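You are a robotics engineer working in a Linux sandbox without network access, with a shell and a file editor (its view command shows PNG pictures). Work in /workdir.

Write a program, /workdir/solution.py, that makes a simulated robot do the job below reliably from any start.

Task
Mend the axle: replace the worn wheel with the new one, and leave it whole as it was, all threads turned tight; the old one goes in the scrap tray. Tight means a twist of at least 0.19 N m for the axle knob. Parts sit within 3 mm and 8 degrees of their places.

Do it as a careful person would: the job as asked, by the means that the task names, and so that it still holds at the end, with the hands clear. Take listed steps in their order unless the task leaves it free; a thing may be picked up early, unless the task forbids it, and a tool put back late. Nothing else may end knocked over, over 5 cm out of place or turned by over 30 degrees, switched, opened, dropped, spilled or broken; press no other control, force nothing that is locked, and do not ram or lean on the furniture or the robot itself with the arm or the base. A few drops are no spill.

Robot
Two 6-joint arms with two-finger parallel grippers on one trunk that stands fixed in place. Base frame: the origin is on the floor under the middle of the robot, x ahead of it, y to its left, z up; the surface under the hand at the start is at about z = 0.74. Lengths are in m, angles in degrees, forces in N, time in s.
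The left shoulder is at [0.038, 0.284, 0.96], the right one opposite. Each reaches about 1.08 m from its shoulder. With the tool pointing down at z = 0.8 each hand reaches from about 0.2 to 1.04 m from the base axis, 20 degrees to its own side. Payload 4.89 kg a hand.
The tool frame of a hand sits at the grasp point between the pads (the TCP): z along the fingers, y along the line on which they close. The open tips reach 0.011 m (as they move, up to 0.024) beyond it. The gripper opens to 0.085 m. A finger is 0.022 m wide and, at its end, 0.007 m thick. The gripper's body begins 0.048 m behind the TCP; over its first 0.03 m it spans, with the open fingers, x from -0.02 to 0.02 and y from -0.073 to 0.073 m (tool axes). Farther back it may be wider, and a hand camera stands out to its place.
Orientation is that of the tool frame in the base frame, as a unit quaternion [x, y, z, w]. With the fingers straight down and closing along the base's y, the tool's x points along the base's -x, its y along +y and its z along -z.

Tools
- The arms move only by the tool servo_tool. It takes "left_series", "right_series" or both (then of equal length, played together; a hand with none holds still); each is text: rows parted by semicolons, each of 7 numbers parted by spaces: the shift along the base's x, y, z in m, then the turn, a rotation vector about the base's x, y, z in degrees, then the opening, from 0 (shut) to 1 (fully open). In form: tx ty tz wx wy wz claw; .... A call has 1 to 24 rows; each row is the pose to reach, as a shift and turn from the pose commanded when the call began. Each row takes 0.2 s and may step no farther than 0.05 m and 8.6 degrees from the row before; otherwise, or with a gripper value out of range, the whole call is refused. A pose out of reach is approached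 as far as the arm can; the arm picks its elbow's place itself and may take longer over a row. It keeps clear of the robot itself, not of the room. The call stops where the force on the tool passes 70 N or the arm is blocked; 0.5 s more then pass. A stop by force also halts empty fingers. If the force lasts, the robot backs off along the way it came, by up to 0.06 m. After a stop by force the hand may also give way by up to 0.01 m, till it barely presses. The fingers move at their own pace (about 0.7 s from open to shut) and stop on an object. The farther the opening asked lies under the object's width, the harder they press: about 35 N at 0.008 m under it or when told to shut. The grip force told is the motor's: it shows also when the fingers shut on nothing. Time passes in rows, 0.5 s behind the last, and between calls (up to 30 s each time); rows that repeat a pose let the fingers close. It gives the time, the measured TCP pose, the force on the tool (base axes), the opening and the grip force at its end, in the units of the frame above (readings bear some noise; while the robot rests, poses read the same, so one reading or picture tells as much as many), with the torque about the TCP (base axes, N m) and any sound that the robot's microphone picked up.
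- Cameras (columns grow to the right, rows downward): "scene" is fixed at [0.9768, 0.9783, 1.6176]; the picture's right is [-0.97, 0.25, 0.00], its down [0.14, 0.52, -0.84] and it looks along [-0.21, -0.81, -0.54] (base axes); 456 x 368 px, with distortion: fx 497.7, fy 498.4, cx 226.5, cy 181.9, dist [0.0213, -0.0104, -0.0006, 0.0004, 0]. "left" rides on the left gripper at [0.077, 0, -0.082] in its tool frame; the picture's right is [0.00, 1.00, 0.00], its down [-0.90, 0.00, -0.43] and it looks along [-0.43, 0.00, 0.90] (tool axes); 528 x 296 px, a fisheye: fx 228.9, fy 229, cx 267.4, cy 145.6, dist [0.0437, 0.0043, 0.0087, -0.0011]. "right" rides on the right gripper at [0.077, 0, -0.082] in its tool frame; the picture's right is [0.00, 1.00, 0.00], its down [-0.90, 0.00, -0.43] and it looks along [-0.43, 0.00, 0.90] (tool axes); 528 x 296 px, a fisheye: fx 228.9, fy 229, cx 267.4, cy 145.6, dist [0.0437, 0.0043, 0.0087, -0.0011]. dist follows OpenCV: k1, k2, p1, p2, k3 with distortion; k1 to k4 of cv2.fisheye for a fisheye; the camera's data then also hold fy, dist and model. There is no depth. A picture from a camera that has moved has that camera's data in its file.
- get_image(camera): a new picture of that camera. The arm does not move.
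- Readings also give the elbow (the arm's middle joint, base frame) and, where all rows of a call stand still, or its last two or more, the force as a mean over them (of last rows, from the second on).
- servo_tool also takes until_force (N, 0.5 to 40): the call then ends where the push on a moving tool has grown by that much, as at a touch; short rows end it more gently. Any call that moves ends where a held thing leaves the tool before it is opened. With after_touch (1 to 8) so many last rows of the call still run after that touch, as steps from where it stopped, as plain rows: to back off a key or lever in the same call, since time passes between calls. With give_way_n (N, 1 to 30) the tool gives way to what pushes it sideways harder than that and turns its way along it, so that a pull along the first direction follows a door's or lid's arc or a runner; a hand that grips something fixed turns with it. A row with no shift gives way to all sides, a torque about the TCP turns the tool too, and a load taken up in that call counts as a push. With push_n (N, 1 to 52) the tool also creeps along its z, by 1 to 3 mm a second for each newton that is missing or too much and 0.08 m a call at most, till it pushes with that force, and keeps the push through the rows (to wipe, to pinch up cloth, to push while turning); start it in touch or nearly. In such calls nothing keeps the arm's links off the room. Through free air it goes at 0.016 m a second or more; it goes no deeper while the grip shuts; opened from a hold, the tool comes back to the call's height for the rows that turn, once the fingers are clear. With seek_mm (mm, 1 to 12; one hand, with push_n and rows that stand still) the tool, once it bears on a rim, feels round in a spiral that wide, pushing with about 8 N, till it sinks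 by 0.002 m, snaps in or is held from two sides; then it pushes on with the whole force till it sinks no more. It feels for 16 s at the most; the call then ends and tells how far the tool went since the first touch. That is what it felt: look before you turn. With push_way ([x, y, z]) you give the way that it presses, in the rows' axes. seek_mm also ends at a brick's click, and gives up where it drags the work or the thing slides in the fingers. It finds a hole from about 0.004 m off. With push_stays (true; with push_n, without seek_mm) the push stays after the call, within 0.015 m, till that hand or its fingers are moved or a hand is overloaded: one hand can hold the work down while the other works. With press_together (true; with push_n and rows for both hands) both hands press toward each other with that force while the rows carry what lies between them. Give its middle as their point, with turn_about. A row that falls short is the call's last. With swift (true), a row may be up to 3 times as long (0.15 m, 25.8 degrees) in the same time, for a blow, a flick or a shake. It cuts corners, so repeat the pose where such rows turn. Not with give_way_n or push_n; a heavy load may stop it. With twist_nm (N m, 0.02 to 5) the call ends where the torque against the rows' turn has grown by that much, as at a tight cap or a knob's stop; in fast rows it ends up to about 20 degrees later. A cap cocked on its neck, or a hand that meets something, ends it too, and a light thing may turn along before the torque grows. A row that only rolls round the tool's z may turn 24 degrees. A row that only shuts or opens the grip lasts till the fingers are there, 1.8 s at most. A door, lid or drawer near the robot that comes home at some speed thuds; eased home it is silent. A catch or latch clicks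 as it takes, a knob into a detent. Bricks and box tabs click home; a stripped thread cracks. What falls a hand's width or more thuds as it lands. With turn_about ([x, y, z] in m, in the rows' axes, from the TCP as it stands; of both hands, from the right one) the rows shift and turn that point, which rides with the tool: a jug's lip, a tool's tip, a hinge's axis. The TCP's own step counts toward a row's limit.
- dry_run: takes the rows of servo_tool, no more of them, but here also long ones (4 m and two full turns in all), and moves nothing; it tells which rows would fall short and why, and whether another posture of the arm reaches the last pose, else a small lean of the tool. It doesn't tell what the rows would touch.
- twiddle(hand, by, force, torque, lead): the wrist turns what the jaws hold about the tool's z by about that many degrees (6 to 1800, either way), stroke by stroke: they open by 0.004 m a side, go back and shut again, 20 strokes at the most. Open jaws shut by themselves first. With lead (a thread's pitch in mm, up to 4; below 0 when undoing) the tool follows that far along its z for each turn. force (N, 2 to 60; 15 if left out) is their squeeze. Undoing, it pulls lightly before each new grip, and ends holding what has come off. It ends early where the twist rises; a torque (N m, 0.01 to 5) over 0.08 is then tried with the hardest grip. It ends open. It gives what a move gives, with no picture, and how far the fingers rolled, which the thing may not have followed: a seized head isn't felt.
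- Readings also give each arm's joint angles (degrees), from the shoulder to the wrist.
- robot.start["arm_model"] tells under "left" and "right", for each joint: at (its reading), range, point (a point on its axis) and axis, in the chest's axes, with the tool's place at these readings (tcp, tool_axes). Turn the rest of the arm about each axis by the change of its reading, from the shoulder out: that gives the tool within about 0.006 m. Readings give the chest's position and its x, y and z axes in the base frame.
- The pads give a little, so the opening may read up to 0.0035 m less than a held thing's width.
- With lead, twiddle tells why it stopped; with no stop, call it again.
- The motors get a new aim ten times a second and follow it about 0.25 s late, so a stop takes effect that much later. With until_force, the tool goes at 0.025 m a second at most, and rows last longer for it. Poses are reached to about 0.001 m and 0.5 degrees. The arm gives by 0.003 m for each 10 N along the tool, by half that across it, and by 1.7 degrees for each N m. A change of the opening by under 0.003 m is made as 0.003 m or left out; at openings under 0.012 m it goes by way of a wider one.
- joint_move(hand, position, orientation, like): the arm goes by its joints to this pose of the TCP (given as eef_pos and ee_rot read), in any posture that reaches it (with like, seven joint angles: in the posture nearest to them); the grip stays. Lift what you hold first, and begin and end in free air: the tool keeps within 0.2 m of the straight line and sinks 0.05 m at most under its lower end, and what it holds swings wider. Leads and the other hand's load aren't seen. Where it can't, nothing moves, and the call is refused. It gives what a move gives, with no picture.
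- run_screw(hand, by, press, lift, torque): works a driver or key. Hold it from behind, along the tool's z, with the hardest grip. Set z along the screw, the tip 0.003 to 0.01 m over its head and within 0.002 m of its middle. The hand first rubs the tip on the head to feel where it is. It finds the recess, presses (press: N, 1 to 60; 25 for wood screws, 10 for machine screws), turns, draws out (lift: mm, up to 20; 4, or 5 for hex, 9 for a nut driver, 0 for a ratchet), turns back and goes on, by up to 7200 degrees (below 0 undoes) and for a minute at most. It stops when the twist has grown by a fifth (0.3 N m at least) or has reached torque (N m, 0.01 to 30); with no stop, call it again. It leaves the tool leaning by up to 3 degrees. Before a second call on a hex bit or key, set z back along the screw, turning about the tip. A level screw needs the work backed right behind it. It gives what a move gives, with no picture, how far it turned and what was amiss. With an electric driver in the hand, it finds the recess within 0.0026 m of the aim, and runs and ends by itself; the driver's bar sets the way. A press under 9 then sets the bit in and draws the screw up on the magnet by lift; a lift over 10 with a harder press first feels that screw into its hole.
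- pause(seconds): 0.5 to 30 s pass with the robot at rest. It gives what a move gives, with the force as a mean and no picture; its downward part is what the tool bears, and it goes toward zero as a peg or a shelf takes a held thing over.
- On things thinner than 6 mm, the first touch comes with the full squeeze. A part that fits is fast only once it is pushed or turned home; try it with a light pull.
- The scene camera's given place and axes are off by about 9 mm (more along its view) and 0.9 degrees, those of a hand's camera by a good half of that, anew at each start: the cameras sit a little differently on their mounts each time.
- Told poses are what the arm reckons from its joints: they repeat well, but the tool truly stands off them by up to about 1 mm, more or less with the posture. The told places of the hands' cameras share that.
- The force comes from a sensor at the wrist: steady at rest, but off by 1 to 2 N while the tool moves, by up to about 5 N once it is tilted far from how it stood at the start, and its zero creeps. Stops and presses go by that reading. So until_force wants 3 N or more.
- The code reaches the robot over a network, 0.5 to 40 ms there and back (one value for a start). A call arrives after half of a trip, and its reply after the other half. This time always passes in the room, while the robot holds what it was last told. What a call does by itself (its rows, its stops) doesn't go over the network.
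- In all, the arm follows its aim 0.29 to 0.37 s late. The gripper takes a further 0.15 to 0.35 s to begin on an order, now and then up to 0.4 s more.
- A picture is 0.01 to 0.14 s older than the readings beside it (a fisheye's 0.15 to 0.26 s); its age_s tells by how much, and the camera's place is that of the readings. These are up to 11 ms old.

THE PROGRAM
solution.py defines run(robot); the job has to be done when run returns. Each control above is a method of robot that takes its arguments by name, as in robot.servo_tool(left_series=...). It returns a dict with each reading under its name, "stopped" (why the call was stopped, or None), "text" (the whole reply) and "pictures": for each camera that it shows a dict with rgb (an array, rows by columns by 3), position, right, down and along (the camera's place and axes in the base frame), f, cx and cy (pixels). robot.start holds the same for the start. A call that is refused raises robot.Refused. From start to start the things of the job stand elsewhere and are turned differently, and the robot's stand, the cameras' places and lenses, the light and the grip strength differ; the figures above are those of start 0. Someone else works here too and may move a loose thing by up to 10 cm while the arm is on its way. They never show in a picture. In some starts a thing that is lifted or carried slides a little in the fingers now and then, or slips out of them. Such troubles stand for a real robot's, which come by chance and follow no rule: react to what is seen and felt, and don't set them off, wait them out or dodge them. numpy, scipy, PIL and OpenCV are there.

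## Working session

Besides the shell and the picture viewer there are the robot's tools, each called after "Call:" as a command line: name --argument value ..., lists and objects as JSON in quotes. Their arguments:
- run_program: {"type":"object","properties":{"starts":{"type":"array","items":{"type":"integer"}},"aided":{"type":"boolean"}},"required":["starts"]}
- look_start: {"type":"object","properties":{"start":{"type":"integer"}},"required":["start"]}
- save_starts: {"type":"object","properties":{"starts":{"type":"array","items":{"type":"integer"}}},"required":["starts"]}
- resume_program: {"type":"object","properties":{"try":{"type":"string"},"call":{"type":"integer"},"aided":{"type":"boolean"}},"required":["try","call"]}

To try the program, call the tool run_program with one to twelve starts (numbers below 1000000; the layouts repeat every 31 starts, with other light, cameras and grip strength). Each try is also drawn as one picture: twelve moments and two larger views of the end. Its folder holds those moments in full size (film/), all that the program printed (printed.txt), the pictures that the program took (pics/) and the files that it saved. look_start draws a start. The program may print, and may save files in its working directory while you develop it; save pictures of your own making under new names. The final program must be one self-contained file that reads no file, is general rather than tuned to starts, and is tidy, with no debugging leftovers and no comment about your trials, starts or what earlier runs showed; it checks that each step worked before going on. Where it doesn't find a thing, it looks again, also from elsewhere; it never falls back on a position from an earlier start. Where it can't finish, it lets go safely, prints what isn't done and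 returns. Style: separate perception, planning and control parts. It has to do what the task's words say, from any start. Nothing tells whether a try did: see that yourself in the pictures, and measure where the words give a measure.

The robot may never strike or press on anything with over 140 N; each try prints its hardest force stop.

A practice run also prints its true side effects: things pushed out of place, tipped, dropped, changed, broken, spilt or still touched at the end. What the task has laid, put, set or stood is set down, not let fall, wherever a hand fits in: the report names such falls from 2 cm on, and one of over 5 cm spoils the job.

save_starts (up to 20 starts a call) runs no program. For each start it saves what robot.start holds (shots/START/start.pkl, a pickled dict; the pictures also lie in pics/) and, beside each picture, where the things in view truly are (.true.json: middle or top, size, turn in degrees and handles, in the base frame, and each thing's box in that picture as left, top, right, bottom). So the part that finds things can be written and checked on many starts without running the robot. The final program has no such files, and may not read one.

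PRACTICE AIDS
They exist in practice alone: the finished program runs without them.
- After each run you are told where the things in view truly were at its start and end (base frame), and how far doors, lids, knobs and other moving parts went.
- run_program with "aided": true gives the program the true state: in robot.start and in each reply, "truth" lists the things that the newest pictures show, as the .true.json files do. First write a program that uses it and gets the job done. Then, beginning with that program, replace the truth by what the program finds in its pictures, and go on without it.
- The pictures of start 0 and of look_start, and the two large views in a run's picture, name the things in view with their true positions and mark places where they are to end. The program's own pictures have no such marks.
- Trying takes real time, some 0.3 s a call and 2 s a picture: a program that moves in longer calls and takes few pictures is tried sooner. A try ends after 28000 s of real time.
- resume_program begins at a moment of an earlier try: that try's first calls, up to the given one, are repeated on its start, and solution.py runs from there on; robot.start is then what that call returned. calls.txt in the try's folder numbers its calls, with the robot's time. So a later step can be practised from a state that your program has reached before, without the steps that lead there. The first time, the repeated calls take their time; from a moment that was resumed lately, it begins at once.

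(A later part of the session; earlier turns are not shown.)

```bash
cd /workdir && cat src/10_perception.py src/12_rings.py
```

```text
# ======================================================================================
# Perception
# ======================================================================================

# Hue, its tolerance and the least saturation, once the table's grey is taken as white.
HUES = {"red": (3, 9, 0.35), "orange": (21, 10, 0.42), "brown": (26, 13, 0.22),
        "yellow": (55, 13, 0.35), "blue": (216, 14, 0.26)}
WORK_AREA = grid(np.arange(0.25, 1.2, 0.005), np.arange(-0.6, 0.6, 0.005))


def ramp(x, low, high):
    return np.clip((x - low) / (high - low), 0, 1)


def lookup(image, pixels, outside=0.0):
    """Bilinear values of an image at pixel positions (..., 2)."""
    u, v = pixels[..., 0], pixels[..., 1]
    rows, cols = image.shape[:2]
    inside = (u >= 0) & (u < cols - 1) & (v >= 0) & (v < rows - 1)
    u, v = np.where(inside, u, 0), np.where(inside, v, 0)
    j, i = u.astype(int), v.astype(int)
    a, b = u - j, v - i
    value = ((1 - b) * ((1 - a) * image[i, j] + a * image[i, j + 1])
             + b * ((1 - a) * image[i + 1, j] + a * image[i + 1, j + 1]))
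    return np.where(inside, value, outside)


class View:
    """One picture with its camera model and colour maps.

    mount corrects the told camera pose: a shift and a rotation vector in the camera's axes.
    """

    def __init__(self, picture, mount=None, fingers=None):
        self.fisheye = picture.get("model") == "fisheye"
        self.focal = np.array([picture["f"], picture.get("fy", picture["f"])])
        self.middle = np.array([picture["cx"], picture["cy"]])
        self.dist = np.pad(np.asarray(picture.get("dist", ()), float), (0, 5))
        self.told_position = np.asarray(picture["position"], float)
        axes = np.array([picture["right"], picture["down"], picture["along"]], float).T
        self.told_axes = Rotation.from_matrix(axes).as_matrix()
        self.remount(np.zeros(6) if mount is None else mount)
        rgb = np.asarray(picture["rgb"], np.float32)
        self.rgb = rgb / self._table_colour(rgb)
        self.grey = self.rgb.mean(2)
        self.open = self._open_pixels(fingers)
        self._maps = {}

    def remount(self, mount):
        self.position = self.told_position + self.told_axes @ mount[:3]
        self.axes = self.told_axes @ Rotation.from_rotvec(mount[3:]).as_matrix()

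    def project(self, points):
        c = (points - self.position) @ self.axes
        k = self.dist
        if self.fisheye:
            r = np.maximum(np.hypot(c[..., 0], c[..., 1]), 1e-9)
            t = np.minimum(np.arctan2(r, c[..., 2]), 1.7)
            t2 = t * t
            xy = c[..., :2] * (t * (1 + t2 * (k[0] + t2 * (k[1] + t2 * (k[2] + t2 * k[3])))) / r)[..., None]
        else:
            xy = c[..., :2] / np.maximum(c[..., 2:], 1e-3)
            r2 = np.minimum((xy * xy).sum(-1, keepdims=True), 1.5)
            xy = xy * (1 + r2 * (k[0] + r2 * (k[1] + r2 * k[4])))
        return xy * self.focal + self.middle

    def pixels_per_metre(self, point):
        return self.focal[0] / np.linalg.norm(point - self.position, axis=-1)

    def _table_colour(self, rgb):
        area = grid(np.linspace(0.35, 1.05, 60), np.linspace(-0.45, 0.45, 60), [NOMINAL_TABLE])
        pixels = self.project(area)
        colours = np.stack([lookup(rgb[..., k], pixels) for k in range(3)], -1)
        colours = colours[(colours.min(1) > 45) & (colours.min(1) > 0.8 * colours.max(1))]
        return np.median(colours, 0).astype(np.float32) if len(colours) > 20 else np.float32(128)

    def _open_pixels(self, fingers):
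        """1 where the picture shows the room, 0 on the lens's rim and on the hand's own balls."""
        mask = np.ones(self.grey.shape, np.float32)
        if self.fisheye:
            v, u = np.indices(mask.shape)
            mask[np.hypot(u - self.middle[0], v - self.middle[1]) > 0.49 * mask.shape[1]] = 0
        for *centre, radius in () if fingers is None else fingers:
            u, v = np.round(self.project(np.array(centre))).astype(int)
            cv2.circle(mask, (int(u), int(v)), int(radius * self.pixels_per_metre(np.array(centre))), 0, -1)
        return mask

    def colour(self, name, blur=0.0):
        """How well each pixel fits a named colour, from 0 to 1."""
        key = name, round(float(blur), 1)
        if key not in self._maps:
            self._maps[key] = (cv2.GaussianBlur(self.colour(name), (0, 0), key[1]) if key[1]
                               else self._classify(name).astype(np.float32))
        return self._maps[key]

    def _classify(self, name):
        hue, saturation, value = cv2.split(cv2.cvtColor(cv2.GaussianBlur(self.rgb, (0, 0), 0.7), cv2.COLOR_RGB2HSV))
        if name == "white":
            return ramp(value, 1.12, 1.3) * ramp(saturation, 0.26, 0.18)
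        if name == "table":
            return ramp(saturation, 0.16, 0.1) * ramp(value, 0.45, 0.6) * ramp(value, 1.45, 1.3)
        if name == "grey":
            around = cv2.medianBlur(np.clip(128 * value, 0, 255).astype(np.uint8), 41) / 128
            return ramp(np.abs(value - around), 0.1, 0.25) * ramp(saturation, 0.3, 0.2)
        aim, tolerance, least = HUES[name]
        fit = (ramp(np.abs((hue - aim + 180) % 360 - 180), 1.25 * tolerance, 0.75 * tolerance)
               * ramp(saturation, least - 0.06, least + 0.06) * ramp(value, 0.15, 0.25))
        if name == "orange":
            return fit * ramp(value, 0.6, 0.9)
        return fit * ramp(value, 1.25, 1.05) if name == "brown" else fit

    def channel(self, name, blur):
        """A picture in which the edges of a part of this colour have a step of about 1."""
        key = "channel", name, round(float(blur), 1)
        if key not in self._maps:
            r, g, b = cv2.split(cv2.GaussianBlur(self.rgb, (0, 0), key[2]))
            self._maps[key] = {"grey": lambda: 2.5 * np.log((r + g + b) / 3 + 0.2),
                               "yellow": lambda: 3.0 * ((r + g) / 2 - b),
                               "orange": lambda: 2.5 * (r - b),
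                               "brown": lambda: 6.0 * (r - b)}[name]()
        return self._maps[key]

    def shows(self, name, points, blur=0.0):
        pixels = self.project(points)
        return lookup(self.colour(name, blur), pixels) * lookup(self.open, pixels)

    def sees(self, points):
        return lookup(self.open, self.project(points))


def find_axle(views, table):
    """Where the knob, the wheels and the jig line up over one another in all views."""
    marks = [("orange", KNOB_TOP - 0.006, 2.0), ("blue", JIG_HEIGHT / 2, 1.0)]
    marks += [("yellow", seat + shape.height / 2, 0.7) for shape, seat in STACK if shape is WHEEL]
    votes = {name: np.zeros(len(WORK_AREA)) for name in ("orange", "blue", "yellow")}
    for view in views:
        blur = 0.012 * view.pixels_per_metre(np.array([0.75, 0, table]))
        for name, height, weight in marks:
            votes[name] += weight * np.sqrt(view.shows(name, lift(WORK_AREA, table + height), blur) + 1e-4)
    score = np.cbrt(votes["orange"] * votes["blue"] * votes["yellow"])
    return WORK_AREA[score.argmax()].copy() if score.max() > 0.7 else None


def find_jig(views, world):
    """The jig's yaw: the one at which its block and its two ears cover the most blue."""
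    outline = np.vstack([grid([-0.028, 0.028], span(0.044, 0.011), [JIG_HEIGHT]),
                         grid(span(0.028, 0.007), [-0.044, 0.044], [JIG_HEIGHT]),
                         grid([-0.007, 0.007], [-0.064, -0.056, 0.056, 0.064], [0.005])])
    poses = grid(world.axle[:1], world.axle[1:], np.arange(-90.0, 90, 3))
    points = placed(outline, poses, world.table)
    return poses[sum(view.shows("blue", points, 1.0).mean(-1) for view in views).argmax()]


def fit_pose(score, candidates, steps):
    """The best of the candidate poses (x, y, yaw), refined on ever finer grids."""
    values = np.concatenate([score(c, steps[0][0]) for c in np.array_split(candidates, len(candidates) // 3000 + 1)])
    pose = candidates[values.argmax()]
    for shift, turn in steps:
        near = pose + grid(span(3 * shift, shift), span(3 * shift, shift), span(3 * turn, turn))
        values = score(near, shift)
        pose = near[values.argmax()]
    return pose, values.max()


def find_leaflet(views, world):
    """The pose at which the leaflet's front is white and its surround is not."""
    def front(across, upward):
        uv = np.array(list(product(across, upward)), float)
        return np.c_[uv[:, 0] * LEAFLET_HALF, LEAFLET_SECTION[0] + uv[:, 1:] * np.diff(LEAFLET_SECTION[:2], axis=0)]

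    along, up = np.linspace(-0.94, 0.94, 9), np.linspace(0.04, 0.96, 6)
    inside = front(along, up)
    outside = np.vstack([front(along, (-0.06, 1.06)), front((-1.09, 1.09), up)])
    slope = np.diff(LEAFLET_SECTION[:2], axis=0)[0]

    def score(poses, step):
        middle, normal = np.moveaxis(placed(np.array([inside.mean(0), inside.mean(0) + [0, -slope[1], slope[0]]]),
                                            poses, world.table), -2, 0)
        total = 0
        for view in views:
            blur = max(0.4 * step * view.pixels_per_metre(np.array([*world.axle, world.table])), 1)
            facing = ramp((unit(view.position - middle) * unit(normal - middle)).sum(-1), 0.05, 0.4)
            within, around = placed(inside, poses, world.table), placed(outside, poses, world.table)
            white = view.shows("white", within, blur) - view.shows("table", within, blur) * 0.5
            total = total + facing * (white.mean(-1) - 0.8 * view.shows("white", around, blur).mean(-1))
        return total

    candidates = grid(span(0.51, 0.03), span(0.51, 0.03), np.arange(-180.0, 180, 12)) + [*world.axle, 0]
    candidates = candidates[np.hypot(*(candidates[:, :2] - world.axle).T) > 0.12]
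    pose, value = fit_pose(score, candidates, ((0.03, 6), (0.012, 3), (0.004, 1)))
    return pose if value > 0.15 else None


def find_tray(views, world):
    """The pose at which the tray's outline holds the most red and the least table."""
    middle = world.table + TRAY_HEIGHT / 2
    red = sum(view.shows("red", lift(WORK_AREA, middle), 4) for view in views).astype(np.float32)
    red = cv2.blur(red.reshape(len(np.unique(WORK_AREA[:, 0])), -1), (15, 15)).ravel()
    if red.max() < 0.15:
        return None
    spot = WORK_AREA[red.argmax()]
    points = lift(spot + grid(span(0.132, 0.006), span(0.132, 0.006)), middle)
    views = sorted(views, key=lambda view: -view.shows("red", points).sum())[:4]
    evidence = [view.shows("red", points, 1) - view.shows("table", points, 1) for view in views]

    def score(poses, _):
        axes = np.stack([heading(poses[:, 2]), heading(poses[:, 2] + 90)], -1)
        x, y = np.moveaxis((points - lift(poses[:, None, :2], middle)) @ axes, -1, 0)
        total = 0
        for view, shown in zip(views, evidence):
            rays = points - view.position
            dx, dy = np.moveaxis(rays / rays[:, 2:] * TRAY_HEIGHT / 2 @ axes, -1, 0)
            corner = (np.abs(x * dy - y * dx) - TRAY_HALF[0] * np.abs(dy) - TRAY_HALF[1] * np.abs(dx)) / np.hypot(dx, dy)
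            outside = np.max([np.abs(x) - np.abs(dx) - TRAY_HALF[0], np.abs(y) - np.abs(dy) - TRAY_HALF[1], corner], 0)
            total = total + ramp(outside, 0.004, -0.004) @ shown
        return total

    candidates = grid(span(0.048, 0.012), span(0.048, 0.012), np.arange(-90.0, 90, 15)) + [*spot, 0]
    return fit_pose(score, candidates, ((0.004, 4), (0.001, 1)))[0]


def ring_edges(view, shape, centres, axes):
    """The edges that a part shows to a view, for N poses at once.

    Gives a list of (channel, sign, weight, points, outward), the arrays being (N, K, 3).
    """
    centres, axes = centres[:, None], axes[:, None]
    sight = view.position - centres
    axes = axes * np.where((sight * axes).sum(-1, keepdims=True) < 0, -1, 1)
    aside = sight - (sight * axes).sum(-1, keepdims=True) * axes + [1e-7, 2e-7, 3e-7]
    front = unit(aside)
    side = np.cross(axes, front)
    limb = np.arccos(np.minimum(shape.radius / np.linalg.norm(aside, axis=-1, keepdims=True), 1))

    def arc(radius, height, angles):
        radial = np.cos(angles) * front + np.sin(angles) * side
        points = centres + height * axes + radius * radial
        outward = unit(np.cross(np.cross(axes, radial), view.position - points))
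        return points, outward * np.where((outward * radial).sum(-1, keepdims=True) < 0, -1, 1)

    def shares(n):
        return ((np.arange(n) + 0.5) / n)[None, :, None]

    edges = [(channel, sign, 1.0, *arc(radius, shape.height / 2, 2 * np.pi * shares(20)))
             for radius, channel, sign in shape.circles]
    core, level = shape.radius - shape.rounding, shape.height / 2 - shape.rounding
    far = arc(core, np.where(limb > 0, shape.boss - level, level), np.maximum(limb, 0.3) * (2 * shares(12) - 1))
    near = arc(core, level, limb + (2 * np.pi - 2 * limb) * shares(12))
    heights = level - (2 * level - shape.boss) * np.tile(shares(3), (1, 2, 1))
    angles = limb * np.repeat([-1, 1], 3)[None, :, None]
    flanks = arc(core, heights, angles)[0], np.cos(angles) * front + np.sin(angles) * side
    points, outward = (np.concatenate(x, 1) for x in zip(far, near, flanks))
    sign, weight = (0, 1.0) if shape.colour == "grey" else (1, 1.5)
    return edges + [(shape.colour, sign, weight, points + shape.rounding * outward, outward)]


def signed_step(step, sign):
    """How well a step in a channel, inside less outside, fits the sign that is expected."""
    return np.abs(step) if sign == 0 else np.maximum(sign * step, -0.3 * sign * step)


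def ring_score(views, shape, centres, axes, blur=0.8):
    """From 0 to 1 for each pose: how much of the part's edges the views show there."""
    total = count = 0
    for view in views:
        reach = (0.7 + blur) / view.pixels_per_metre(centres)[:, None, None]
        for channel, sign, weight, points, outward in ring_edges(view, shape, centres, axes):
            inner, outer = view.project(points - reach * outward), view.project(points + reach * outward)
            image = view.channel(channel, blur)
            seen = lookup(view.open, inner) * lookup(view.open, outer)
            step = signed_step(lookup(image, inner) - lookup(image, outer), sign)
            total = total + weight * (seen * np.tanh(2 * step)).mean(1)
            count = count + weight * (0.25 + 0.75 * seen.mean(1))
    return total / count


def edge_marks(view, shape, centre, axis, reach):
    """Per edge point of a part: the nearest real edge's pixel, its normal and a weight."""
    marks = []
    offsets = np.arange(-reach - 1, reach + 1.01, 0.25)
    for channel, sign, weight, points, outward in ring_edges(view, shape, centre[None], axis[None]):
        pixels = view.project(points[0])
        normals = unit(view.project(points[0] + 1e-4 * outward[0]) - pixels)
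        scan = pixels[:, None] + offsets[:, None] * normals[:, None]
        values = lookup(view.channel(channel, 0.6), scan)
        steps = signed_step(values[:, :-8] - values[:, 8:], sign)
        middles = offsets[4:-4]
        peak = (steps * np.exp(-0.5 * (middles / reach) ** 2)).argmax(1)
        strength = steps[np.arange(len(peak)), peak]
        crest = np.maximum(steps - 0.6 * strength[:, None], 1e-9) * (np.abs(middles - middles[peak, None]) < 1.6)
        shift = (crest * middles).sum(1) / crest.sum(1)
        trust = weight * ramp(strength, 0.06, 0.5) * lookup(view.open, scan).min(1)
        marks.append(np.c_[pixels + shift[:, None] * normals, normals, trust])
    return np.vstack(marks)


def refine_ring(views, shape, centre, axis, shifts, turns=()):
    """Fit a part's pose to the edges, moving it along shifts and turning it about turns."""
    shifts, turns = np.reshape(shifts, (-1, 3)), np.reshape(turns, (-1, 3))
    for reach in (3, 2, 1.5):
        marks = [edge_marks(view, shape, centre, axis, reach) for view in views]

        def moved(x):
            return (centre + 0.001 * x[:len(shifts)] @ shifts,
                    Rotation.from_rotvec(0.02 * x[len(shifts):] @ turns).apply(axis))

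        def misses(x):
            c, a = moved(x)
            out = [0.05 * x]
            for view, mark in zip(views, marks):
                points = np.vstack([edge[3][0] for edge in ring_edges(view, shape, c[None], a[None])])
                out.append(((view.project(points) - mark[:, :2]) * mark[:, 2:4]).sum(1) * np.sqrt(mark[:, 4]))
            return np.concatenate(out)

        centre, axis = moved(least_squares(misses, np.zeros(len(shifts) + len(turns)), loss="soft_l1",
                                           f_scale=0.4, max_nfev=8).x)
    return centre, axis


LEVEL = np.eye(3)[:2]


def best_pose(views, shape, centres, axes, step):
    """The best of many poses that lie about step apart."""
    blur = np.clip(0.45 * step * max(view.pixels_per_metre(centres.mean(0)) for view in views), 0.8, 2.5)
    pieces = np.array_split(np.arange(len(centres)), len(centres) // 1500 + 1)
    best = np.concatenate([ring_score(views, shape, centres[i], axes[i], blur) for i in pieces]).argmax()
    return centres[best], axes[best]


def score_at(views, shape, centre, axis):
    return ring_score(views, shape, centre[None], axis[None])[0]


def find_near(views, shape, guess, axis, reach):
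    """A part within reach of guess, at its height and with about this axis: centre, axis and score."""
    centres = guess + lift(grid(span(reach, 0.0015), span(reach, 0.0015)), 0)
    centre, _ = best_pose(views, shape, centres, np.tile(axis, (len(centres), 1)), 0.0015)
    centre, axis = refine_ring(views, shape, centre, axis, LEVEL, UP)
    return centre, axis, score_at(views, shape, centre, axis)
```

```bash
cd /workdir && cat src/14_parts.py src/20_planning.py
```

```text
SURE = 0.45         # a ring score from which on a part counts as seen


def find_any_way_up(views, shape, guess, reach, world):
    """A part within reach of guess, standing or lying on the ground there: centre, axis and score."""
    spots = guess + lift(grid(span(reach, 0.002), span(reach, 0.002)), 0)
    fits = []
    for axes in (UP[None], heading(np.arange(0.0, 180, 15))):
        centres = np.repeat(spots, len(axes), 0)
        centres[:, 2] = world.ground(guess) + middle_height(shape, axes[0])
        centre, axis = best_pose(views, shape, centres, np.tile(axes, (len(spots), 1)), 0.002)
        centre, axis = refine_ring(views, shape, centre, axis, LEVEL, UP)
        fits.append((centre, axis, score_at(views, shape, centre, axis)))
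    return max(fits, key=lambda fit: fit[2])


def find_held(view, shape, centre, axis, across):
    """A part between jaws that close along across: centre, axis and score."""
    plane = np.array([np.cross(across, axis), axis])
    poses = grid(span(0.012, 0.002), span(0.014, 0.002), np.radians(span(24, 8)))
    centres, axes = centre + poses[:, :2] @ plane, Rotation.from_rotvec(poses[:, 2:] * across).apply(axis)
    fits = [refine_ring([view], shape, *pose, plane, across)
            for pose in ((centre, axis), best_pose([view], shape, centres, axes, 0.002))]
    scores = ring_score([view], shape, *map(np.array, zip(*fits)))
    best = int(scores[1] > scores[0] + 0.03)
    return *fits[best], scores[best]


def stray_spots(view, world, part):
    """Places at which a view shows a spot of the part's colour that no known thing explains."""
    shape, ball = part.shape, np.hypot(part.shape.radius, part.shape.height / 2)
    points = lift(WORK_AREA, world.table + shape.height / 2)
    blur = min(0.7 * ball * view.pixels_per_metre(world.on_axle(0)), 12)
    value = view.shows(shape.colour, points, blur)
    for other in world.loose_parts(but=part):
        value[np.linalg.norm(points - other.centre, axis=1) < other.shape.radius + 0.6 * shape.radius] = 0
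    image = value.reshape(len(np.unique(WORK_AREA[:, 0])), -1)
    peaks = np.flatnonzero((image == cv2.dilate(image, np.ones((9, 9)))).ravel() & (value > 0.08))
    peaks = peaks[in_sight(view.position, points[peaks], world)]
    around = points[peaks, None] + (ball + 0.012) * heading(np.arange(0.0, 360, 30))
    alone = view.shows("table", around).mean(1) + view.shows("red", around).mean(1)
    return points[peaks[np.argsort(-alone * np.sqrt(value[peaks]))[:5]]]


def find_strays(view, world, part):
    """What may be the part, the likeliest first: centre, axis and score."""
    fits = [find_any_way_up([view], part.shape, spot, 0.012, world) for spot in stray_spots(view, world, part)]
    return sorted((fit for fit in fits if fit[2] > 0.6 * SURE), key=lambda fit: -fit[2])


def wear(views, world, part):
    """How much more brown than yellow the views show on the rim of a wheel on the axle."""
    total = 0
    for view in views:
        toward = view.position - part.centre
        rim = part.centre + part.shape.radius * heading(np.degrees(np.arctan2(toward[1], toward[0])) + span(40, 10))
        total += np.mean(view.shows("brown", rim) - view.shows("yellow", rim)) * np.hypot(*unit(toward)[:2])
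    return total


def bare_table(views, world):
    """Points of the table near the axle around which some view shows nothing but table."""
    spots = world.on_axle(0) + lift(grid(span(0.45, 0.025), span(0.45, 0.025)), 0)
    disc = np.vstack([radius * heading(np.arange(0.0, 360, 30)) for radius in (0.02, 0.045, 0.07)])
    shown = np.max([view.shows("table", spots[:, None] + disc, 1) for view in views], 0)
    return spots[(shown > 0.6).all(1) & (np.linalg.norm(spots[:, :2] - world.axle, axis=1) > 0.125)]


# What may be amiss before a camera is calibrated: the place of a point whose height is
# known, the mount's shift and the mount's turn; and how well one view places that point.
SPREADS = np.array([0.02, 0.02, 0.0007, 0.004, 0.004, 0.005, 0.007, 0.007, 0.007])
SIGHT_NOISE = 0.0004


def sight_rows(axes, seen):
    """How a point, seen at this place in a camera's axes, moves across the line of sight with the SPREADS."""
    across = np.eye(3) - np.outer(seen, seen) / (seen @ seen)
    return across, across @ np.c_[axes.T, -np.eye(3), np.cross(np.eye(3), seen)] * SPREADS / SIGHT_NOISE


def calibrate(views, part):
    """From one camera's views of a part: the camera's mount, the part's centre and the worst miss."""
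    shape, centre = part.shape, part.centre
    top = shape.height / 2 * UP
    rows, misses = [np.eye(9)], [np.zeros(9)]
    for view in views:
        view.remount(np.zeros(6))
        found, axis, _ = find_near([view], shape, centre, part.axis, 0.021)
        found, axis = refine_ring([view], shape, found, axis, np.eye(3))
        if score_at([view], shape, found, axis) > SURE:
            across, row = sight_rows(view.axes, (found + top - view.position) @ view.axes)
            rows.append(row)
            misses.append(across @ ((found - centre) @ view.axes) / SIGHT_NOISE)
    if len(rows) < 5:
        raise Mishap(f"the {shape.name} shows in too few pictures")
    rows, misses = np.vstack(rows), np.concatenate(misses)
    amiss = np.linalg.lstsq(rows, misses, rcond=None)[0]
    worst = SIGHT_NOISE * np.abs(rows @ amiss - misses)[9:].max()
    return (amiss * SPREADS)[3:], centre + (amiss * SPREADS)[:3], worst


# ======================================================================================
# Planning
# ======================================================================================
# A pose is (x, y, z, yaw, pitch) of the TCP. The jaws always close along a level line. At
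# pitch 0 the fingers point down; at a positive pitch they lean toward the yaw's heading,
# with the camera on their underside.

FULL_OPENING = 0.085
FINGER_HALF = 0.011
CAMERA = np.array([0.077, 0, -0.082])
SLANT = 35.0        # the pitch at which the axle passes the palm
TIP_GAP = 0.002     # between the fingertips and whatever the gripped part stands on
JAW_PLAY = 0.020    # how much wider than a part the jaws open to take it
LEAFLET_BERTH = 0.02
AMPLE = 0.022       # a clearance beyond which more is no better
HOVER = 0.05        # from how high over a grip the hand comes straight down
YAWS = np.arange(-180.0, 180, 7.5)


def tool_axes(poses):
    """Rotation matrices (..., 3, 3) of the tool."""
    poses = np.asarray(poses, float)
    ahead, left = heading(poses[..., 3]), heading(poses[..., 3] + 90)
    pitch = np.radians(poses[..., 4:5])
    z = np.sin(pitch) * ahead - np.cos(pitch) * UP
    return np.stack([np.cross(left, z), left, z], -1)


def shifted(pose, shift):
    return pose + np.r_[shift, 0, 0]


def tip_reach(opening):
    """How far the fingertips reach beyond the TCP: they swing forward as they close."""
    return np.sqrt(0.0575 ** 2 - (opening / 2 - 0.0055) ** 2) - 0.033


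def hand_balls(opening):
    """Balls (x, y, z, radius) in tool axes that cover the hand; the fingers' come first."""
    tip, y = tip_reach(opening), opening / 2
    finger = [(x, y + 0.004, tip - 0.005, 0.005) for x in (-0.006, 0.006)]
    finger += [(x, y + 0.006, tip - 0.017, 0.007) for x in (-0.005, 0.005)]
    finger += [(0, y + 0.010, tip - 0.033, 0.014), (0, y + 0.016, tip - 0.052, 0.018),
               (0, 0.04 + 0.45 * y, -0.06, 0.019), (0, 0.02, -0.068, 0.022), (0, 0.045, -0.085, 0.022)]
    finger = np.array(finger)
    body = [(0, 0, -0.105, 0.045), (0, 0, -0.145, 0.047), (-0.052, 0, -0.118, 0.03),
            (0.083, 0, -0.094, 0.025), (0.055, 0, -0.112, 0.016)]
    return np.vstack([finger, finger * [1, -1, 1, 1], body])


FINGER_BALLS = 18


def fingertip_drop(shape, pitch):
    """How far under the TCP the lowest corner of the fingertips is when they grip a part."""
    return FINGER_HALF * abs(np.sin(np.radians(pitch))) + tip_reach(shape.width) * np.cos(np.radians(pitch))


def good_grip(shape, pitch):
    """Where the middle of an upright part lies in tool axes when it is well gripped at this pitch."""
    sin, cos = np.sin(np.radians(abs(pitch))), np.cos(np.radians(pitch))
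    ahead = np.sign(pitch) * (tip_reach(shape.width) * sin - FINGER_HALF * cos + 0.003)
    up = shape.height / 2 - TIP_GAP - fingertip_drop(shape, pitch)
    return np.array([ahead, 0, up]) @ tool_axes([0, 0, 0, 0, pitch])


def poses_around(point, inside, yaws, pitch):
    """For each yaw, the pose at which a point lies at inside, in tool axes."""
    poses = grid([0.0], [0.0], [0.0], np.atleast_1d(yaws), [pitch])
    poses[:, :3] = point - tool_axes(poses) @ inside
    return poses


def line(start, end):
    """Poses close together from start to end; both may be stacks of poses."""
    change = np.abs(end - start).reshape(-1, 5).max(0)
    return np.linspace(start, end, int(max(np.linalg.norm(change[:3]) / 0.012, change[3:].max() / 5)) + 2)


class Linkage:
    """Inverse kinematics of one arm in its elbow-up posture."""

    def __init__(self, start, side):
        model = start["arm_model"][side]
        point = np.array(model["point"]) + start["chest position"]
        normal = np.array(model["axis"][1])
        flat = point - np.outer(point @ normal, normal)
        self.base = point[0]
        self.home = np.array([0.45, 1.3 * self.base[1], NOMINAL_TABLE + 0.41, 0, 0])
        self.upper, self.fore = np.linalg.norm(flat[[3, 4]] - flat[[1, 3]], axis=1)
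        self.wrist = abs((point[6] - point[5]) @ model["axis"][5])
        self.shoulder_offset, self.wrist_offset = (point[[1, 5]] - self.base) @ normal
        self.tool = (np.array(model["tcp"]) - model["point"][5]) @ np.array(model["tool_axes"][2])

    def bearing(self, point):
        """The heading of the arm's plane with the wrist at this point."""
        d = point - self.base
        distance = np.maximum(np.hypot(d[..., 0], d[..., 1]), 0.15)
        return np.degrees(np.arctan2(d[..., 1], d[..., 0]) - np.arcsin(self.wrist_offset / distance))

    def unwound(self, poses):
        """The same poses with each yaw written within half a turn of the arm's own heading."""
        poses = np.array(poses, float)
        middle = self.bearing(poses[..., :3] - self.tool * tool_axes(poses)[..., 2])
        poses[..., 3] = middle + (poses[..., 3] - middle + 180) % 360 - 180
        return poses

    def balls(self, poses, hand):
        """For poses (N, 5): the reach to spare and the balls of the hand and the arm."""
        centres = poses[:, None, :3] + np.einsum("nij,kj->nki", tool_axes(poses), hand[:, :3])
        radii = np.broadcast_to(hand[:, 3:], centres[..., :1].shape)
        spare, arm = self._solve(poses)
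        return spare, np.concatenate([np.concatenate([centres, radii], -1), arm], 1)

    def _solve(self, poses):
        axes = tool_axes(poses)
        z = axes[..., 2]
        wrist = poses[:, :3] - self.tool * z
        bearing = self.bearing(wrist)
        out, normal = heading(bearing), heading(bearing + 90)
        link = unit(np.cross(z, normal))
        corner = wrist - self.wrist * link
        r, h = ((corner - self.base) * out).sum(1), corner[:, 2] - self.base[2]
        stretch = np.hypot(r, h)
        lean = np.arctan2(h, r) + np.arccos(np.clip(
            (self.upper ** 2 + stretch ** 2 - self.fore ** 2) / (2 * self.upper * stretch), -1, 1))
        elbow = self.base + self.upper * (np.cos(lean)[:, None] * out + np.sin(lean)[:, None] * UP)
        joint = corner - self.wrist_offset * normal
        spare = np.min([4 * (self.upper + self.fore - 0.003 - stretch), r - 0.25,
                        0.93 - np.abs((z * normal).sum(1)),
                        np.arccos(np.clip((axes[..., 0] * link).sum(1), -1, 1)) - np.radians(12)], 0)
        inward = self.shoulder_offset * normal
        capsules = ((self.base + inward, elbow + inward, 0.07, 4), (elbow, joint, 0.05, 10),
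                    (joint + 0.15 * (joint - corner), corner, 0.055, 4),
                    (corner - 0.02 * link, wrist + 0.02 * link, 0.055, 4), (wrist - 0.02 * z, wrist + 0.06 * z, 0.05, 3))
        balls = [lift(np.linspace(a, b, n, axis=1), radius) for a, b, radius, n in capsules]
        return spare, np.concatenate(balls, 1)


@dataclass
class Hold:
    """A part in the jaws: its middle in tool axes and the pitch at which it stands upright."""
    part: Part
    middle: np.ndarray
    pitch: float

    def centre(self, pose):
        return pose[:3] + tool_axes(pose) @ self.middle

    def axis(self, pose):
        return tool_axes(pose) @ tool_axes([0, 0, 0, 0, self.pitch])[2]


class Room:
    """Clearance of one arm's poses among the things of the world.

    beside holds the other arm's balls. hold is a part that is carried; target is a part that
    the hand is meant to touch, and at_axle says that it is meant to straddle the axle.
    """

    def __init__(self, world, linkage, beside, opening, hold=None, target=None, at_axle=False):
        self.world, self.linkage, self.at_axle = world, linkage, at_axle
        self.beside = beside[beside[:, 3] > 0.02]
        self.hand = hand_balls(opening)
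        if hold is not None:
            shape = hold.part.shape
            self.hand = np.vstack([self.hand, np.r_[hold.middle, np.hypot(shape.radius, shape.height / 2)]])
        self.parts = world.loose_parts(but=target) + [p for p in world.parts if p.place == "axle" and not at_axle]

    def clearance(self, poses):
        """The least gap or reach to spare at each pose (..., 5)."""
        world = self.world
        spare, balls = self.linkage.balls(poses.reshape(-1, 5), self.hand)
        points, radii = balls[..., :3], balls[..., 3]
        over_table = points[..., 2] - world.table
        over_table[:, :FINGER_BALLS] += 0.03
        gaps = [over_table, jig_distance(points, world)]
        if world.leaflet is not None:
            gaps.append(leaflet_distance(points, world) - LEAFLET_BERTH)
        if world.tray is not None:
            gaps.append(tray_distance(points, world, hollow=True))
        if not self.at_axle:
            gaps.append(cylinder_distance(points, world.on_axle(AXLE_TIP / 2), UP, AXLE_RADIUS, AXLE_TIP))
        gaps += [cylinder_distance(points, p.centre, p.axis, p.shape.radius, p.shape.height) for p in self.parts]
        near = box_distance(self.beside[:, :3], points.min((0, 1)), points.max((0, 1))) < 0.25
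        gaps += [np.linalg.norm(points - ball[:3], axis=-1) - ball[3] - 0.02 for ball in self.beside[near]]
        return np.minimum(spare, (np.min(gaps, 0) - radii).min(1)).reshape(poses.shape[:-1])

    def best(self, poses, rise, least):
        """Of poses that are reached straight down from rise above, the best; None if none has the least clearance."""
        poses = self.linkage.unwound(poses)
        poses = poses[self.clearance(poses) >= least]
        if not len(poses):
            return None
        gaps = self.clearance(line(poses, shifted(poses, rise * UP))).min(0)
        wrung = np.abs(poses[:, 3] - self.linkage.bearing(poses[:, :3]))
        best = (np.minimum(gaps, AMPLE) - 1e-5 * wrung).argmax()
        return poses[best] if gaps[best] >= least else None

    def route(self, start, goal):
        """Poses to pass on the way from start to goal, the goal last; None if there is no way."""
        ends = np.array([start, goal])
        tight = self.clearance(ends) - 0.003

        def free(poses):
            away = np.linalg.norm(poses[:, None, :3] - ends[:, :3], axis=-1)
            return self.clearance(poses) >= np.minimum((tight + 0.08 * away).min(1), AMPLE)

        if free(line(start, goal)).all():
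            return [goal]
        random = np.random.default_rng(0)
        corners = np.vstack([ends, self.linkage.home])
        strewn = random.dirichlet([0.4, 0.4, 0.3], 1500) @ corners
        strewn += random.uniform([-0.15, -0.15, 0, -50, -15], [0.15, 0.15, 0.25, 50, 15], strewn.shape)
        strewn[:, 4] = np.clip(strewn[:, 4], corners[:, 4].min(), corners[:, 4].max())
        raised = [np.r_[pose[:2], ends[:, 2].max() + rise, pose[3:]] for rise in (0.01, 0.06, 0.15) for pose in ends]
        path = join_trees(start, goal, np.vstack([raised, strewn]), free)
        return None if path is None else shortened(shortened(path[::-1], free)[::-1], free)[1:]


def join_trees(start, goal, aims, free):
    """Grow a tree of free ways from either end toward the aims until the two meet; the way found, or None."""
    def grow(tree, aim):
        way = min(tree, key=lambda way: np.linalg.norm((way[-1] - aim) * [1, 1, 1, 0.001, 0.001]))
        poses = line(way[-1], aim)
        reached = np.append(free(poses), False).argmin()
        tree += [way + [poses[k]] for k in range(reached - 1, 0, -6)[::-1]]
        return (tree[-1] if reached > 1 else way), reached == len(poses)

    trees = [[start]], [[goal]]
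    for aim, first in product(aims, (0, 1)):
        way, _ = grow(trees[first], aim)
        back, met = grow(trees[1 - first], way[-1])
        if met:
            return (way + back[::-1])[::1 - 2 * first]
    return None


def shortened(path, free):
    """The same way with its corners cut wherever that is free."""
    poses = np.vstack([line(a, b)[:0:-3][::-1] for a, b in zip(path, path[1:])])
    short, passed = [path[0]], -1
    while passed < len(poses) - 1:
        passed = next((k for k in range(len(poses) - 1, passed, -1) if free(line(short[-1], poses[k])).all()), passed + 1)
        short.append(poses[passed])
    return short
```

```bash
cd /workdir && cat src/22_moves.py src/30_control.py
```

```text
@dataclass
class Move:
    """One arm grips a part at pose and takes it to place; spot is where, if that is the table."""
    side: str
    pose: np.ndarray
    hold: Hold
    place: str = None
    spot: np.ndarray = None


class Planner:
    """Chooses arms, grips, viewpoints and resting places. The arm that is not at work is at home."""

    def __init__(self, world, start):
        self.world = world
        self.linkages = {side: Linkage(start, side) for side in ("left", "right")}
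        self.sides = list(self.linkages)    # the arm that works at the axle comes first
        self.spots = np.empty((0, 3))

    def other(self, side):
        return self.sides[1 - self.sides.index(side)]

    def room(self, side, opening, **options):
        other = self.linkages[self.other(side)]
        beside = other.balls(other.home[None], hand_balls(FULL_OPENING))[1][0]
        return Room(self.world, self.linkages[side], beside, opening, **options)

    def choose_main_arm(self):
        """Put the arm first that can reach down the axle from the most sides."""
        def ways(side):
            poses = poses_around(self.world.on_axle(0.08), good_grip(WHEEL, SLANT), YAWS, SLANT)
            room = self.room(side, FULL_OPENING, at_axle=True)
            return np.sum(room.clearance(line(poses, shifted(poses, 0.14 * UP))).min(0) > 0.01)

        self.sides = sorted(self.sides, key=lambda side: -ways(side) - 6 * (self.linkages[side].base[1] * self.world.axle[1] > 0))

    def rise(self, place, centre, shape):
        """How far over its grip the hand is clear of a part's place."""
        if place == "axle":
            return self.world.table + AXLE_TIP + 0.035 - (centre[2] - shape.height / 2)
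        return HOVER + (0.02 if place == "tray" else 0)

    @staticmethod
    def axle_pitches(part):
        if part.shape is KNOB:
            return (0.0,)
        return (0.0, SLANT) if AXLE_TIP - part.seat < 0.05 else (SLANT,)

    def grip(self, side, part, pitch, least, yaws=YAWS):
        """The best grip after which the part is upright at this pitch; None if none has the least clearance."""
        shape, lean = part.shape, 0.0
        if not part.upright:
            axis = part.axis * (1 if part.axis[2] >= 0 else -1)
            lean = np.degrees(np.arccos(axis[2])) * (1 if pitch > 0 else -1)
            yaws = np.degrees(np.arctan2(axis[1], axis[0])) + (0 if pitch > 0 else 180)
            if axis[2] < 0.1:
                yaws = [yaws, yaws + 180]
        poses = poses_around(part.centre, good_grip(shape, pitch), yaws, pitch - lean)
        lowest = part.centre[2] - middle_height(shape, part.axis) + TIP_GAP + fingertip_drop(shape, pitch - lean)
        poses[:, 2] = np.maximum(poses[:, 2], lowest)
        room = self.room(side, shape.width + JAW_PLAY, target=part, at_axle=part.place == "axle")
        pose = room.best(poses, self.rise(part.place, part.centre, shape), least)
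        if pose is None:
            return None
        return Move(side, pose, Hold(part, (part.centre - pose[:3]) @ tool_axes(pose), pitch))

    def grips(self, part, least):
        """The ways to take a part, the preferred first."""
        if part.place == "axle":
            options = product(self.sides[:1], self.axle_pitches(part))
        else:
            options = product(self.sides, (0.0, SLANT, 20.0, 45.0, -SLANT) if part.upright else (SLANT, 45.0, -45.0, -55.0))
        return list(filter(None, (self.grip(side, part, pitch, least) for side, pitch in options)))

    def release(self, side, hold, place, spot=None):
        """The pose at which a held part comes to rest at its place, or None."""
        world, shape = self.world, hold.part.shape
        if place == "axle":
            centres = [world.seated_centre(hold.part)]
        elif place == "tray":
            centres = placed(grid([0, -0.02, 0.02], [0, -0.012, 0.012], [shape.height / 2]),
                             world.tray, world.table + TRAY_FLOOR)
        else:
            centres = [spot + shape.height / 2 * UP]
        room = self.room(side, shape.width + self.release_play(place), target=hold.part, at_axle=place == "axle")
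        poses = np.vstack([poses_around(centre, hold.middle, YAWS, hold.pitch) for centre in centres])
        return room.best(poses, self.rise(place, centres[0], shape), 0.002 if place == "tray" else 0.012)

    @staticmethod
    def release_play(place):
        return 0.007 if place == "tray" else JAW_PLAY

    def direct_move(self, grips, goal):
        for move in grips:
            if goal == "axle" and (move.side != self.sides[0] or move.hold.pitch not in self.axle_pitches(move.hold.part)):
                continue
            if self.release(move.side, move.hold, goal) is not None:
                return replace(move, place=goal)
        return None

    def resting_spot(self, side, hold, goal):
        """A free spot of the table that this arm reaches and from which the part can go on to goal."""
        world, spots = self.world, self.spots
        room = np.min([np.linalg.norm(spots[:, :2] - part.centre[:2], axis=1) - part.shape.radius
                       for part in world.loose_parts(but=hold.part)] + [np.ones(len(spots))], 0)
        room = np.min([room, tray_distance(spots, world), jig_distance(spots, world)], 0)
        if world.leaflet is not None:
            room = np.minimum(room, leaflet_distance(spots, world))
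        aim = world.axle if goal == "axle" else (world.axle + world.tray[:2]) / 2
        stretch = np.linalg.norm(spots[:, :2] - self.linkages[side].base[:2], axis=1)
        cost = np.linalg.norm(spots[:, :2] - aim, axis=1) + 3 * np.maximum(0.085 - room, 0) + np.maximum(stretch - 0.72, 0)
        for index in np.argsort(cost):
            if room[index] < 0.05 or self.release(side, hold, "table", spots[index]) is None:
                continue
            rested = replace(hold.part, place="table", axis=UP, centre=spots[index] + hold.part.shape.height / 2 * UP)
            others = [part for part in world.parts if part is not hold.part]
            outlook = copy(self)
            outlook.world = replace(world, parts=others + [rested])
            if outlook.direct_move(outlook.grips(rested, 0.015), goal):
                return spots[index]
        return None

    def next_move(self, part, goal):
        """The move that takes a part to goal, or else to a spot of the table on its way there."""
        for least in (0.008, -0.002):
            grips = self.grips(part, least)
            move = None if goal == "table" else self.direct_move(grips, goal)
            if move is not None:
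                return move
            for move in grips:
                spot = self.resting_spot(move.side, move.hold, "axle" if goal == "table" else goal)
                if spot is not None:
                    return replace(move, place="table", spot=spot)
        raise Mishap(f"no arm has a way to move the {part.shape.name}")

    def viewpoints(self, side, point, insides, pitches, least):
        """Free poses from which the hand's camera sees a point, having it at one of insides in tool axes."""
        poses = np.vstack([poses_around(point, np.array(inside), YAWS[::2], pitch)
                           for inside, pitch in product(insides, pitches)])
        poses = self.linkages[side].unwound(poses)
        poses = poses[self.room(side, FULL_OPENING).clearance(poses) > least]
        return poses[in_sight(poses[:, :3] + tool_axes(poses) @ CAMERA, point, self.world)]

    def calibration_poses(self, side, point, count):
        """The viewpoints of a point that together tell the most about the camera's mount."""
        poses = self.viewpoints(side, point, ((0, 0, 0.065), (0.04, 0.06, 0.15), (0.04, -0.06, 0.15)), (0, 30), 0.03)
        if len(poses) < count:
            raise Mishap("there is no room to look from several sides")
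        rows = [sight_rows(axes, (point - pose[:3]) @ axes - CAMERA)[1] for pose, axes in zip(poses, tool_axes(poses))]
        gains = np.einsum("nki,nkj->nij", rows, rows)
        known, chosen = np.eye(9), []
        for _ in range(count):
            chosen.append(np.linalg.slogdet(known + gains)[1].argmax())
            known = known + gains[chosen[-1]]
        return sorted(poses[chosen], key=lambda pose: pose[3])

    def stroke(self, side, pose):
        """The least and the greatest yaw of the longest free roll at a pose over the knob."""
        yaws = self.linkages[side].bearing(pose[:3]) + span(160, 5)
        room = self.room(side, KNOB.width + JAW_PLAY, at_axle=True)
        free = room.clearance(grid(*pose[:3, None], yaws, [0.0])) > 0.012
        runs = np.split(np.arange(len(yaws)), np.flatnonzero(np.diff(free)) + 1)
        run = max(runs, key=lambda indices: free[indices].sum())
        if free[run].sum() < 8:
            raise Mishap("there is no room to turn the knob")
        return yaws[run[0]], yaws[run[-1]]


# ======================================================================================
# Control
# ======================================================================================

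SQUEEZE = 0.012     # how far under a part's width the jaws are told to close
TOUCH = 4.0
GUARD = 6.0
JAM = 15.0


class Arm:
    """One arm: its readings and its simple motions."""

    def __init__(self, robot, side, linkage):
        self.robot, self.side, self.linkage = robot, side, linkage
        self.mount = None
        self.hold = None
        self._read(robot.start)
        self.opening = self.width

    def _read(self, reply):
        self.rotation = Rotation.from_quat(reply[f"{self.side}_ee_rot"])
        _, y, z = self.rotation.as_matrix().T
        yaw = np.degrees(np.arctan2(-y[0], y[1]))
        pitch = np.degrees(np.arctan2(z @ heading(yaw), -z[2]))
        self.pose = self.linkage.unwound([*reply[f"{self.side}_eef_pos"], yaw, pitch])
        self.width = reply[f"{self.side}_width"]
        self.twist = reply[f"{self.side}_wrist_torque"][2]
        self.stopped = reply["stopped"]

    def _play(self, rows, **options):
        """Run rows of shift and turn; False if the robot stopped short."""
        claw = np.clip(self.opening / FULL_OPENING, 0, 1)
        series = "; ".join(" ".join(f"{value:.5f}" for value in (*row, claw)) for row in rows)
        self._read(self.robot.servo_tool(**{f"{self.side}_series": series}, **options))
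        return not self.stopped

    def move(self, goal, step=0.04, **options):
        """Go straight to a pose; False if the robot stopped short."""
        for _ in range(8):
            change = goal - self.pose
            count = int(max(np.linalg.norm(change[:3]) / step, np.hypot(*change[3:]) / 7.5)) + 1
            poses = self.pose + np.outer(np.arange(1, min(count, 22) + 1) / count, change)
            turns = (Rotation.from_matrix(tool_axes(poses)) * self.rotation.inv()).as_rotvec(degrees=True)
            if not self._play(np.c_[poses[:, :3] - self.pose[:3], turns], **options):
                return False
            if count <= 22:
                break
        return np.linalg.norm(goal[:3] - self.pose[:3]) < 0.006

    def rise(self, height, force=JAM):
        """Go straight up; False if something holds the hand back."""
        steps = np.linspace(0, height, min(int(height / 0.005), 20) + 2)[1:]
        return self._play(np.outer(steps, [0, 0, 1, 0, 0, 0]), until_force=force)

    def feel(self, depth, beyond=0.008, force=TOUCH):
        """Go straight down, gently near depth, until something is touched; False if nothing is."""
        near = max(depth - 0.008, 0)
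        steps = np.r_[np.linspace(0, near, min(int(near / 0.005), 10) + 2), np.linspace(near, max(depth, 0) + beyond, 10)]
        return not self._play(np.outer(np.unique(steps)[1:], [0, 0, -1, 0, 0, 0]), until_force=force)

    def seek(self):
        """Press a held ring down lightly and feel round until it slips over what it bears on."""
        self._play(np.zeros((3, 6)), push_n=6, seek_mm=5, push_way=[0, 0, -1])

    def roll(self, angle, rate=23.0, **options):
        """Turn about the vertical through the TCP; False if the robot stopped short."""
        steps = np.linspace(0, angle, int(abs(angle) / rate) + 2)
        for first in range(0, len(steps) - 1, 24):
            if not self._play(np.outer(steps[first + 1:first + 25] - steps[first], [0, 0, 0, 0, 0, 1]), **options):
                return False
        return True

    def open(self, opening):
        self.opening, self.hold = opening, None
        self._play(np.zeros((1, 6)))

    def grip(self, shape):
        self.open(shape.width - SQUEEZE)
        if not self.holds(shape):
            raise Mishap(f"the jaws read {1000 * self.width:.0f} mm where the {shape.name} should be")

    def holds(self, shape):
        return self.opening < shape.width and abs(self.width - shape.width) < 0.004

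    def look(self):
        """A view from the hand's camera, taken at rest."""
        self._read(self.robot.pause(seconds=0.5))
        fingers = self.linkage.balls(self.pose[None], hand_balls(self.width))[1][0, :FINGER_BALLS]
        return View(self.robot.get_image(camera=self.side)["pictures"][self.side], self.mount, fingers)
```

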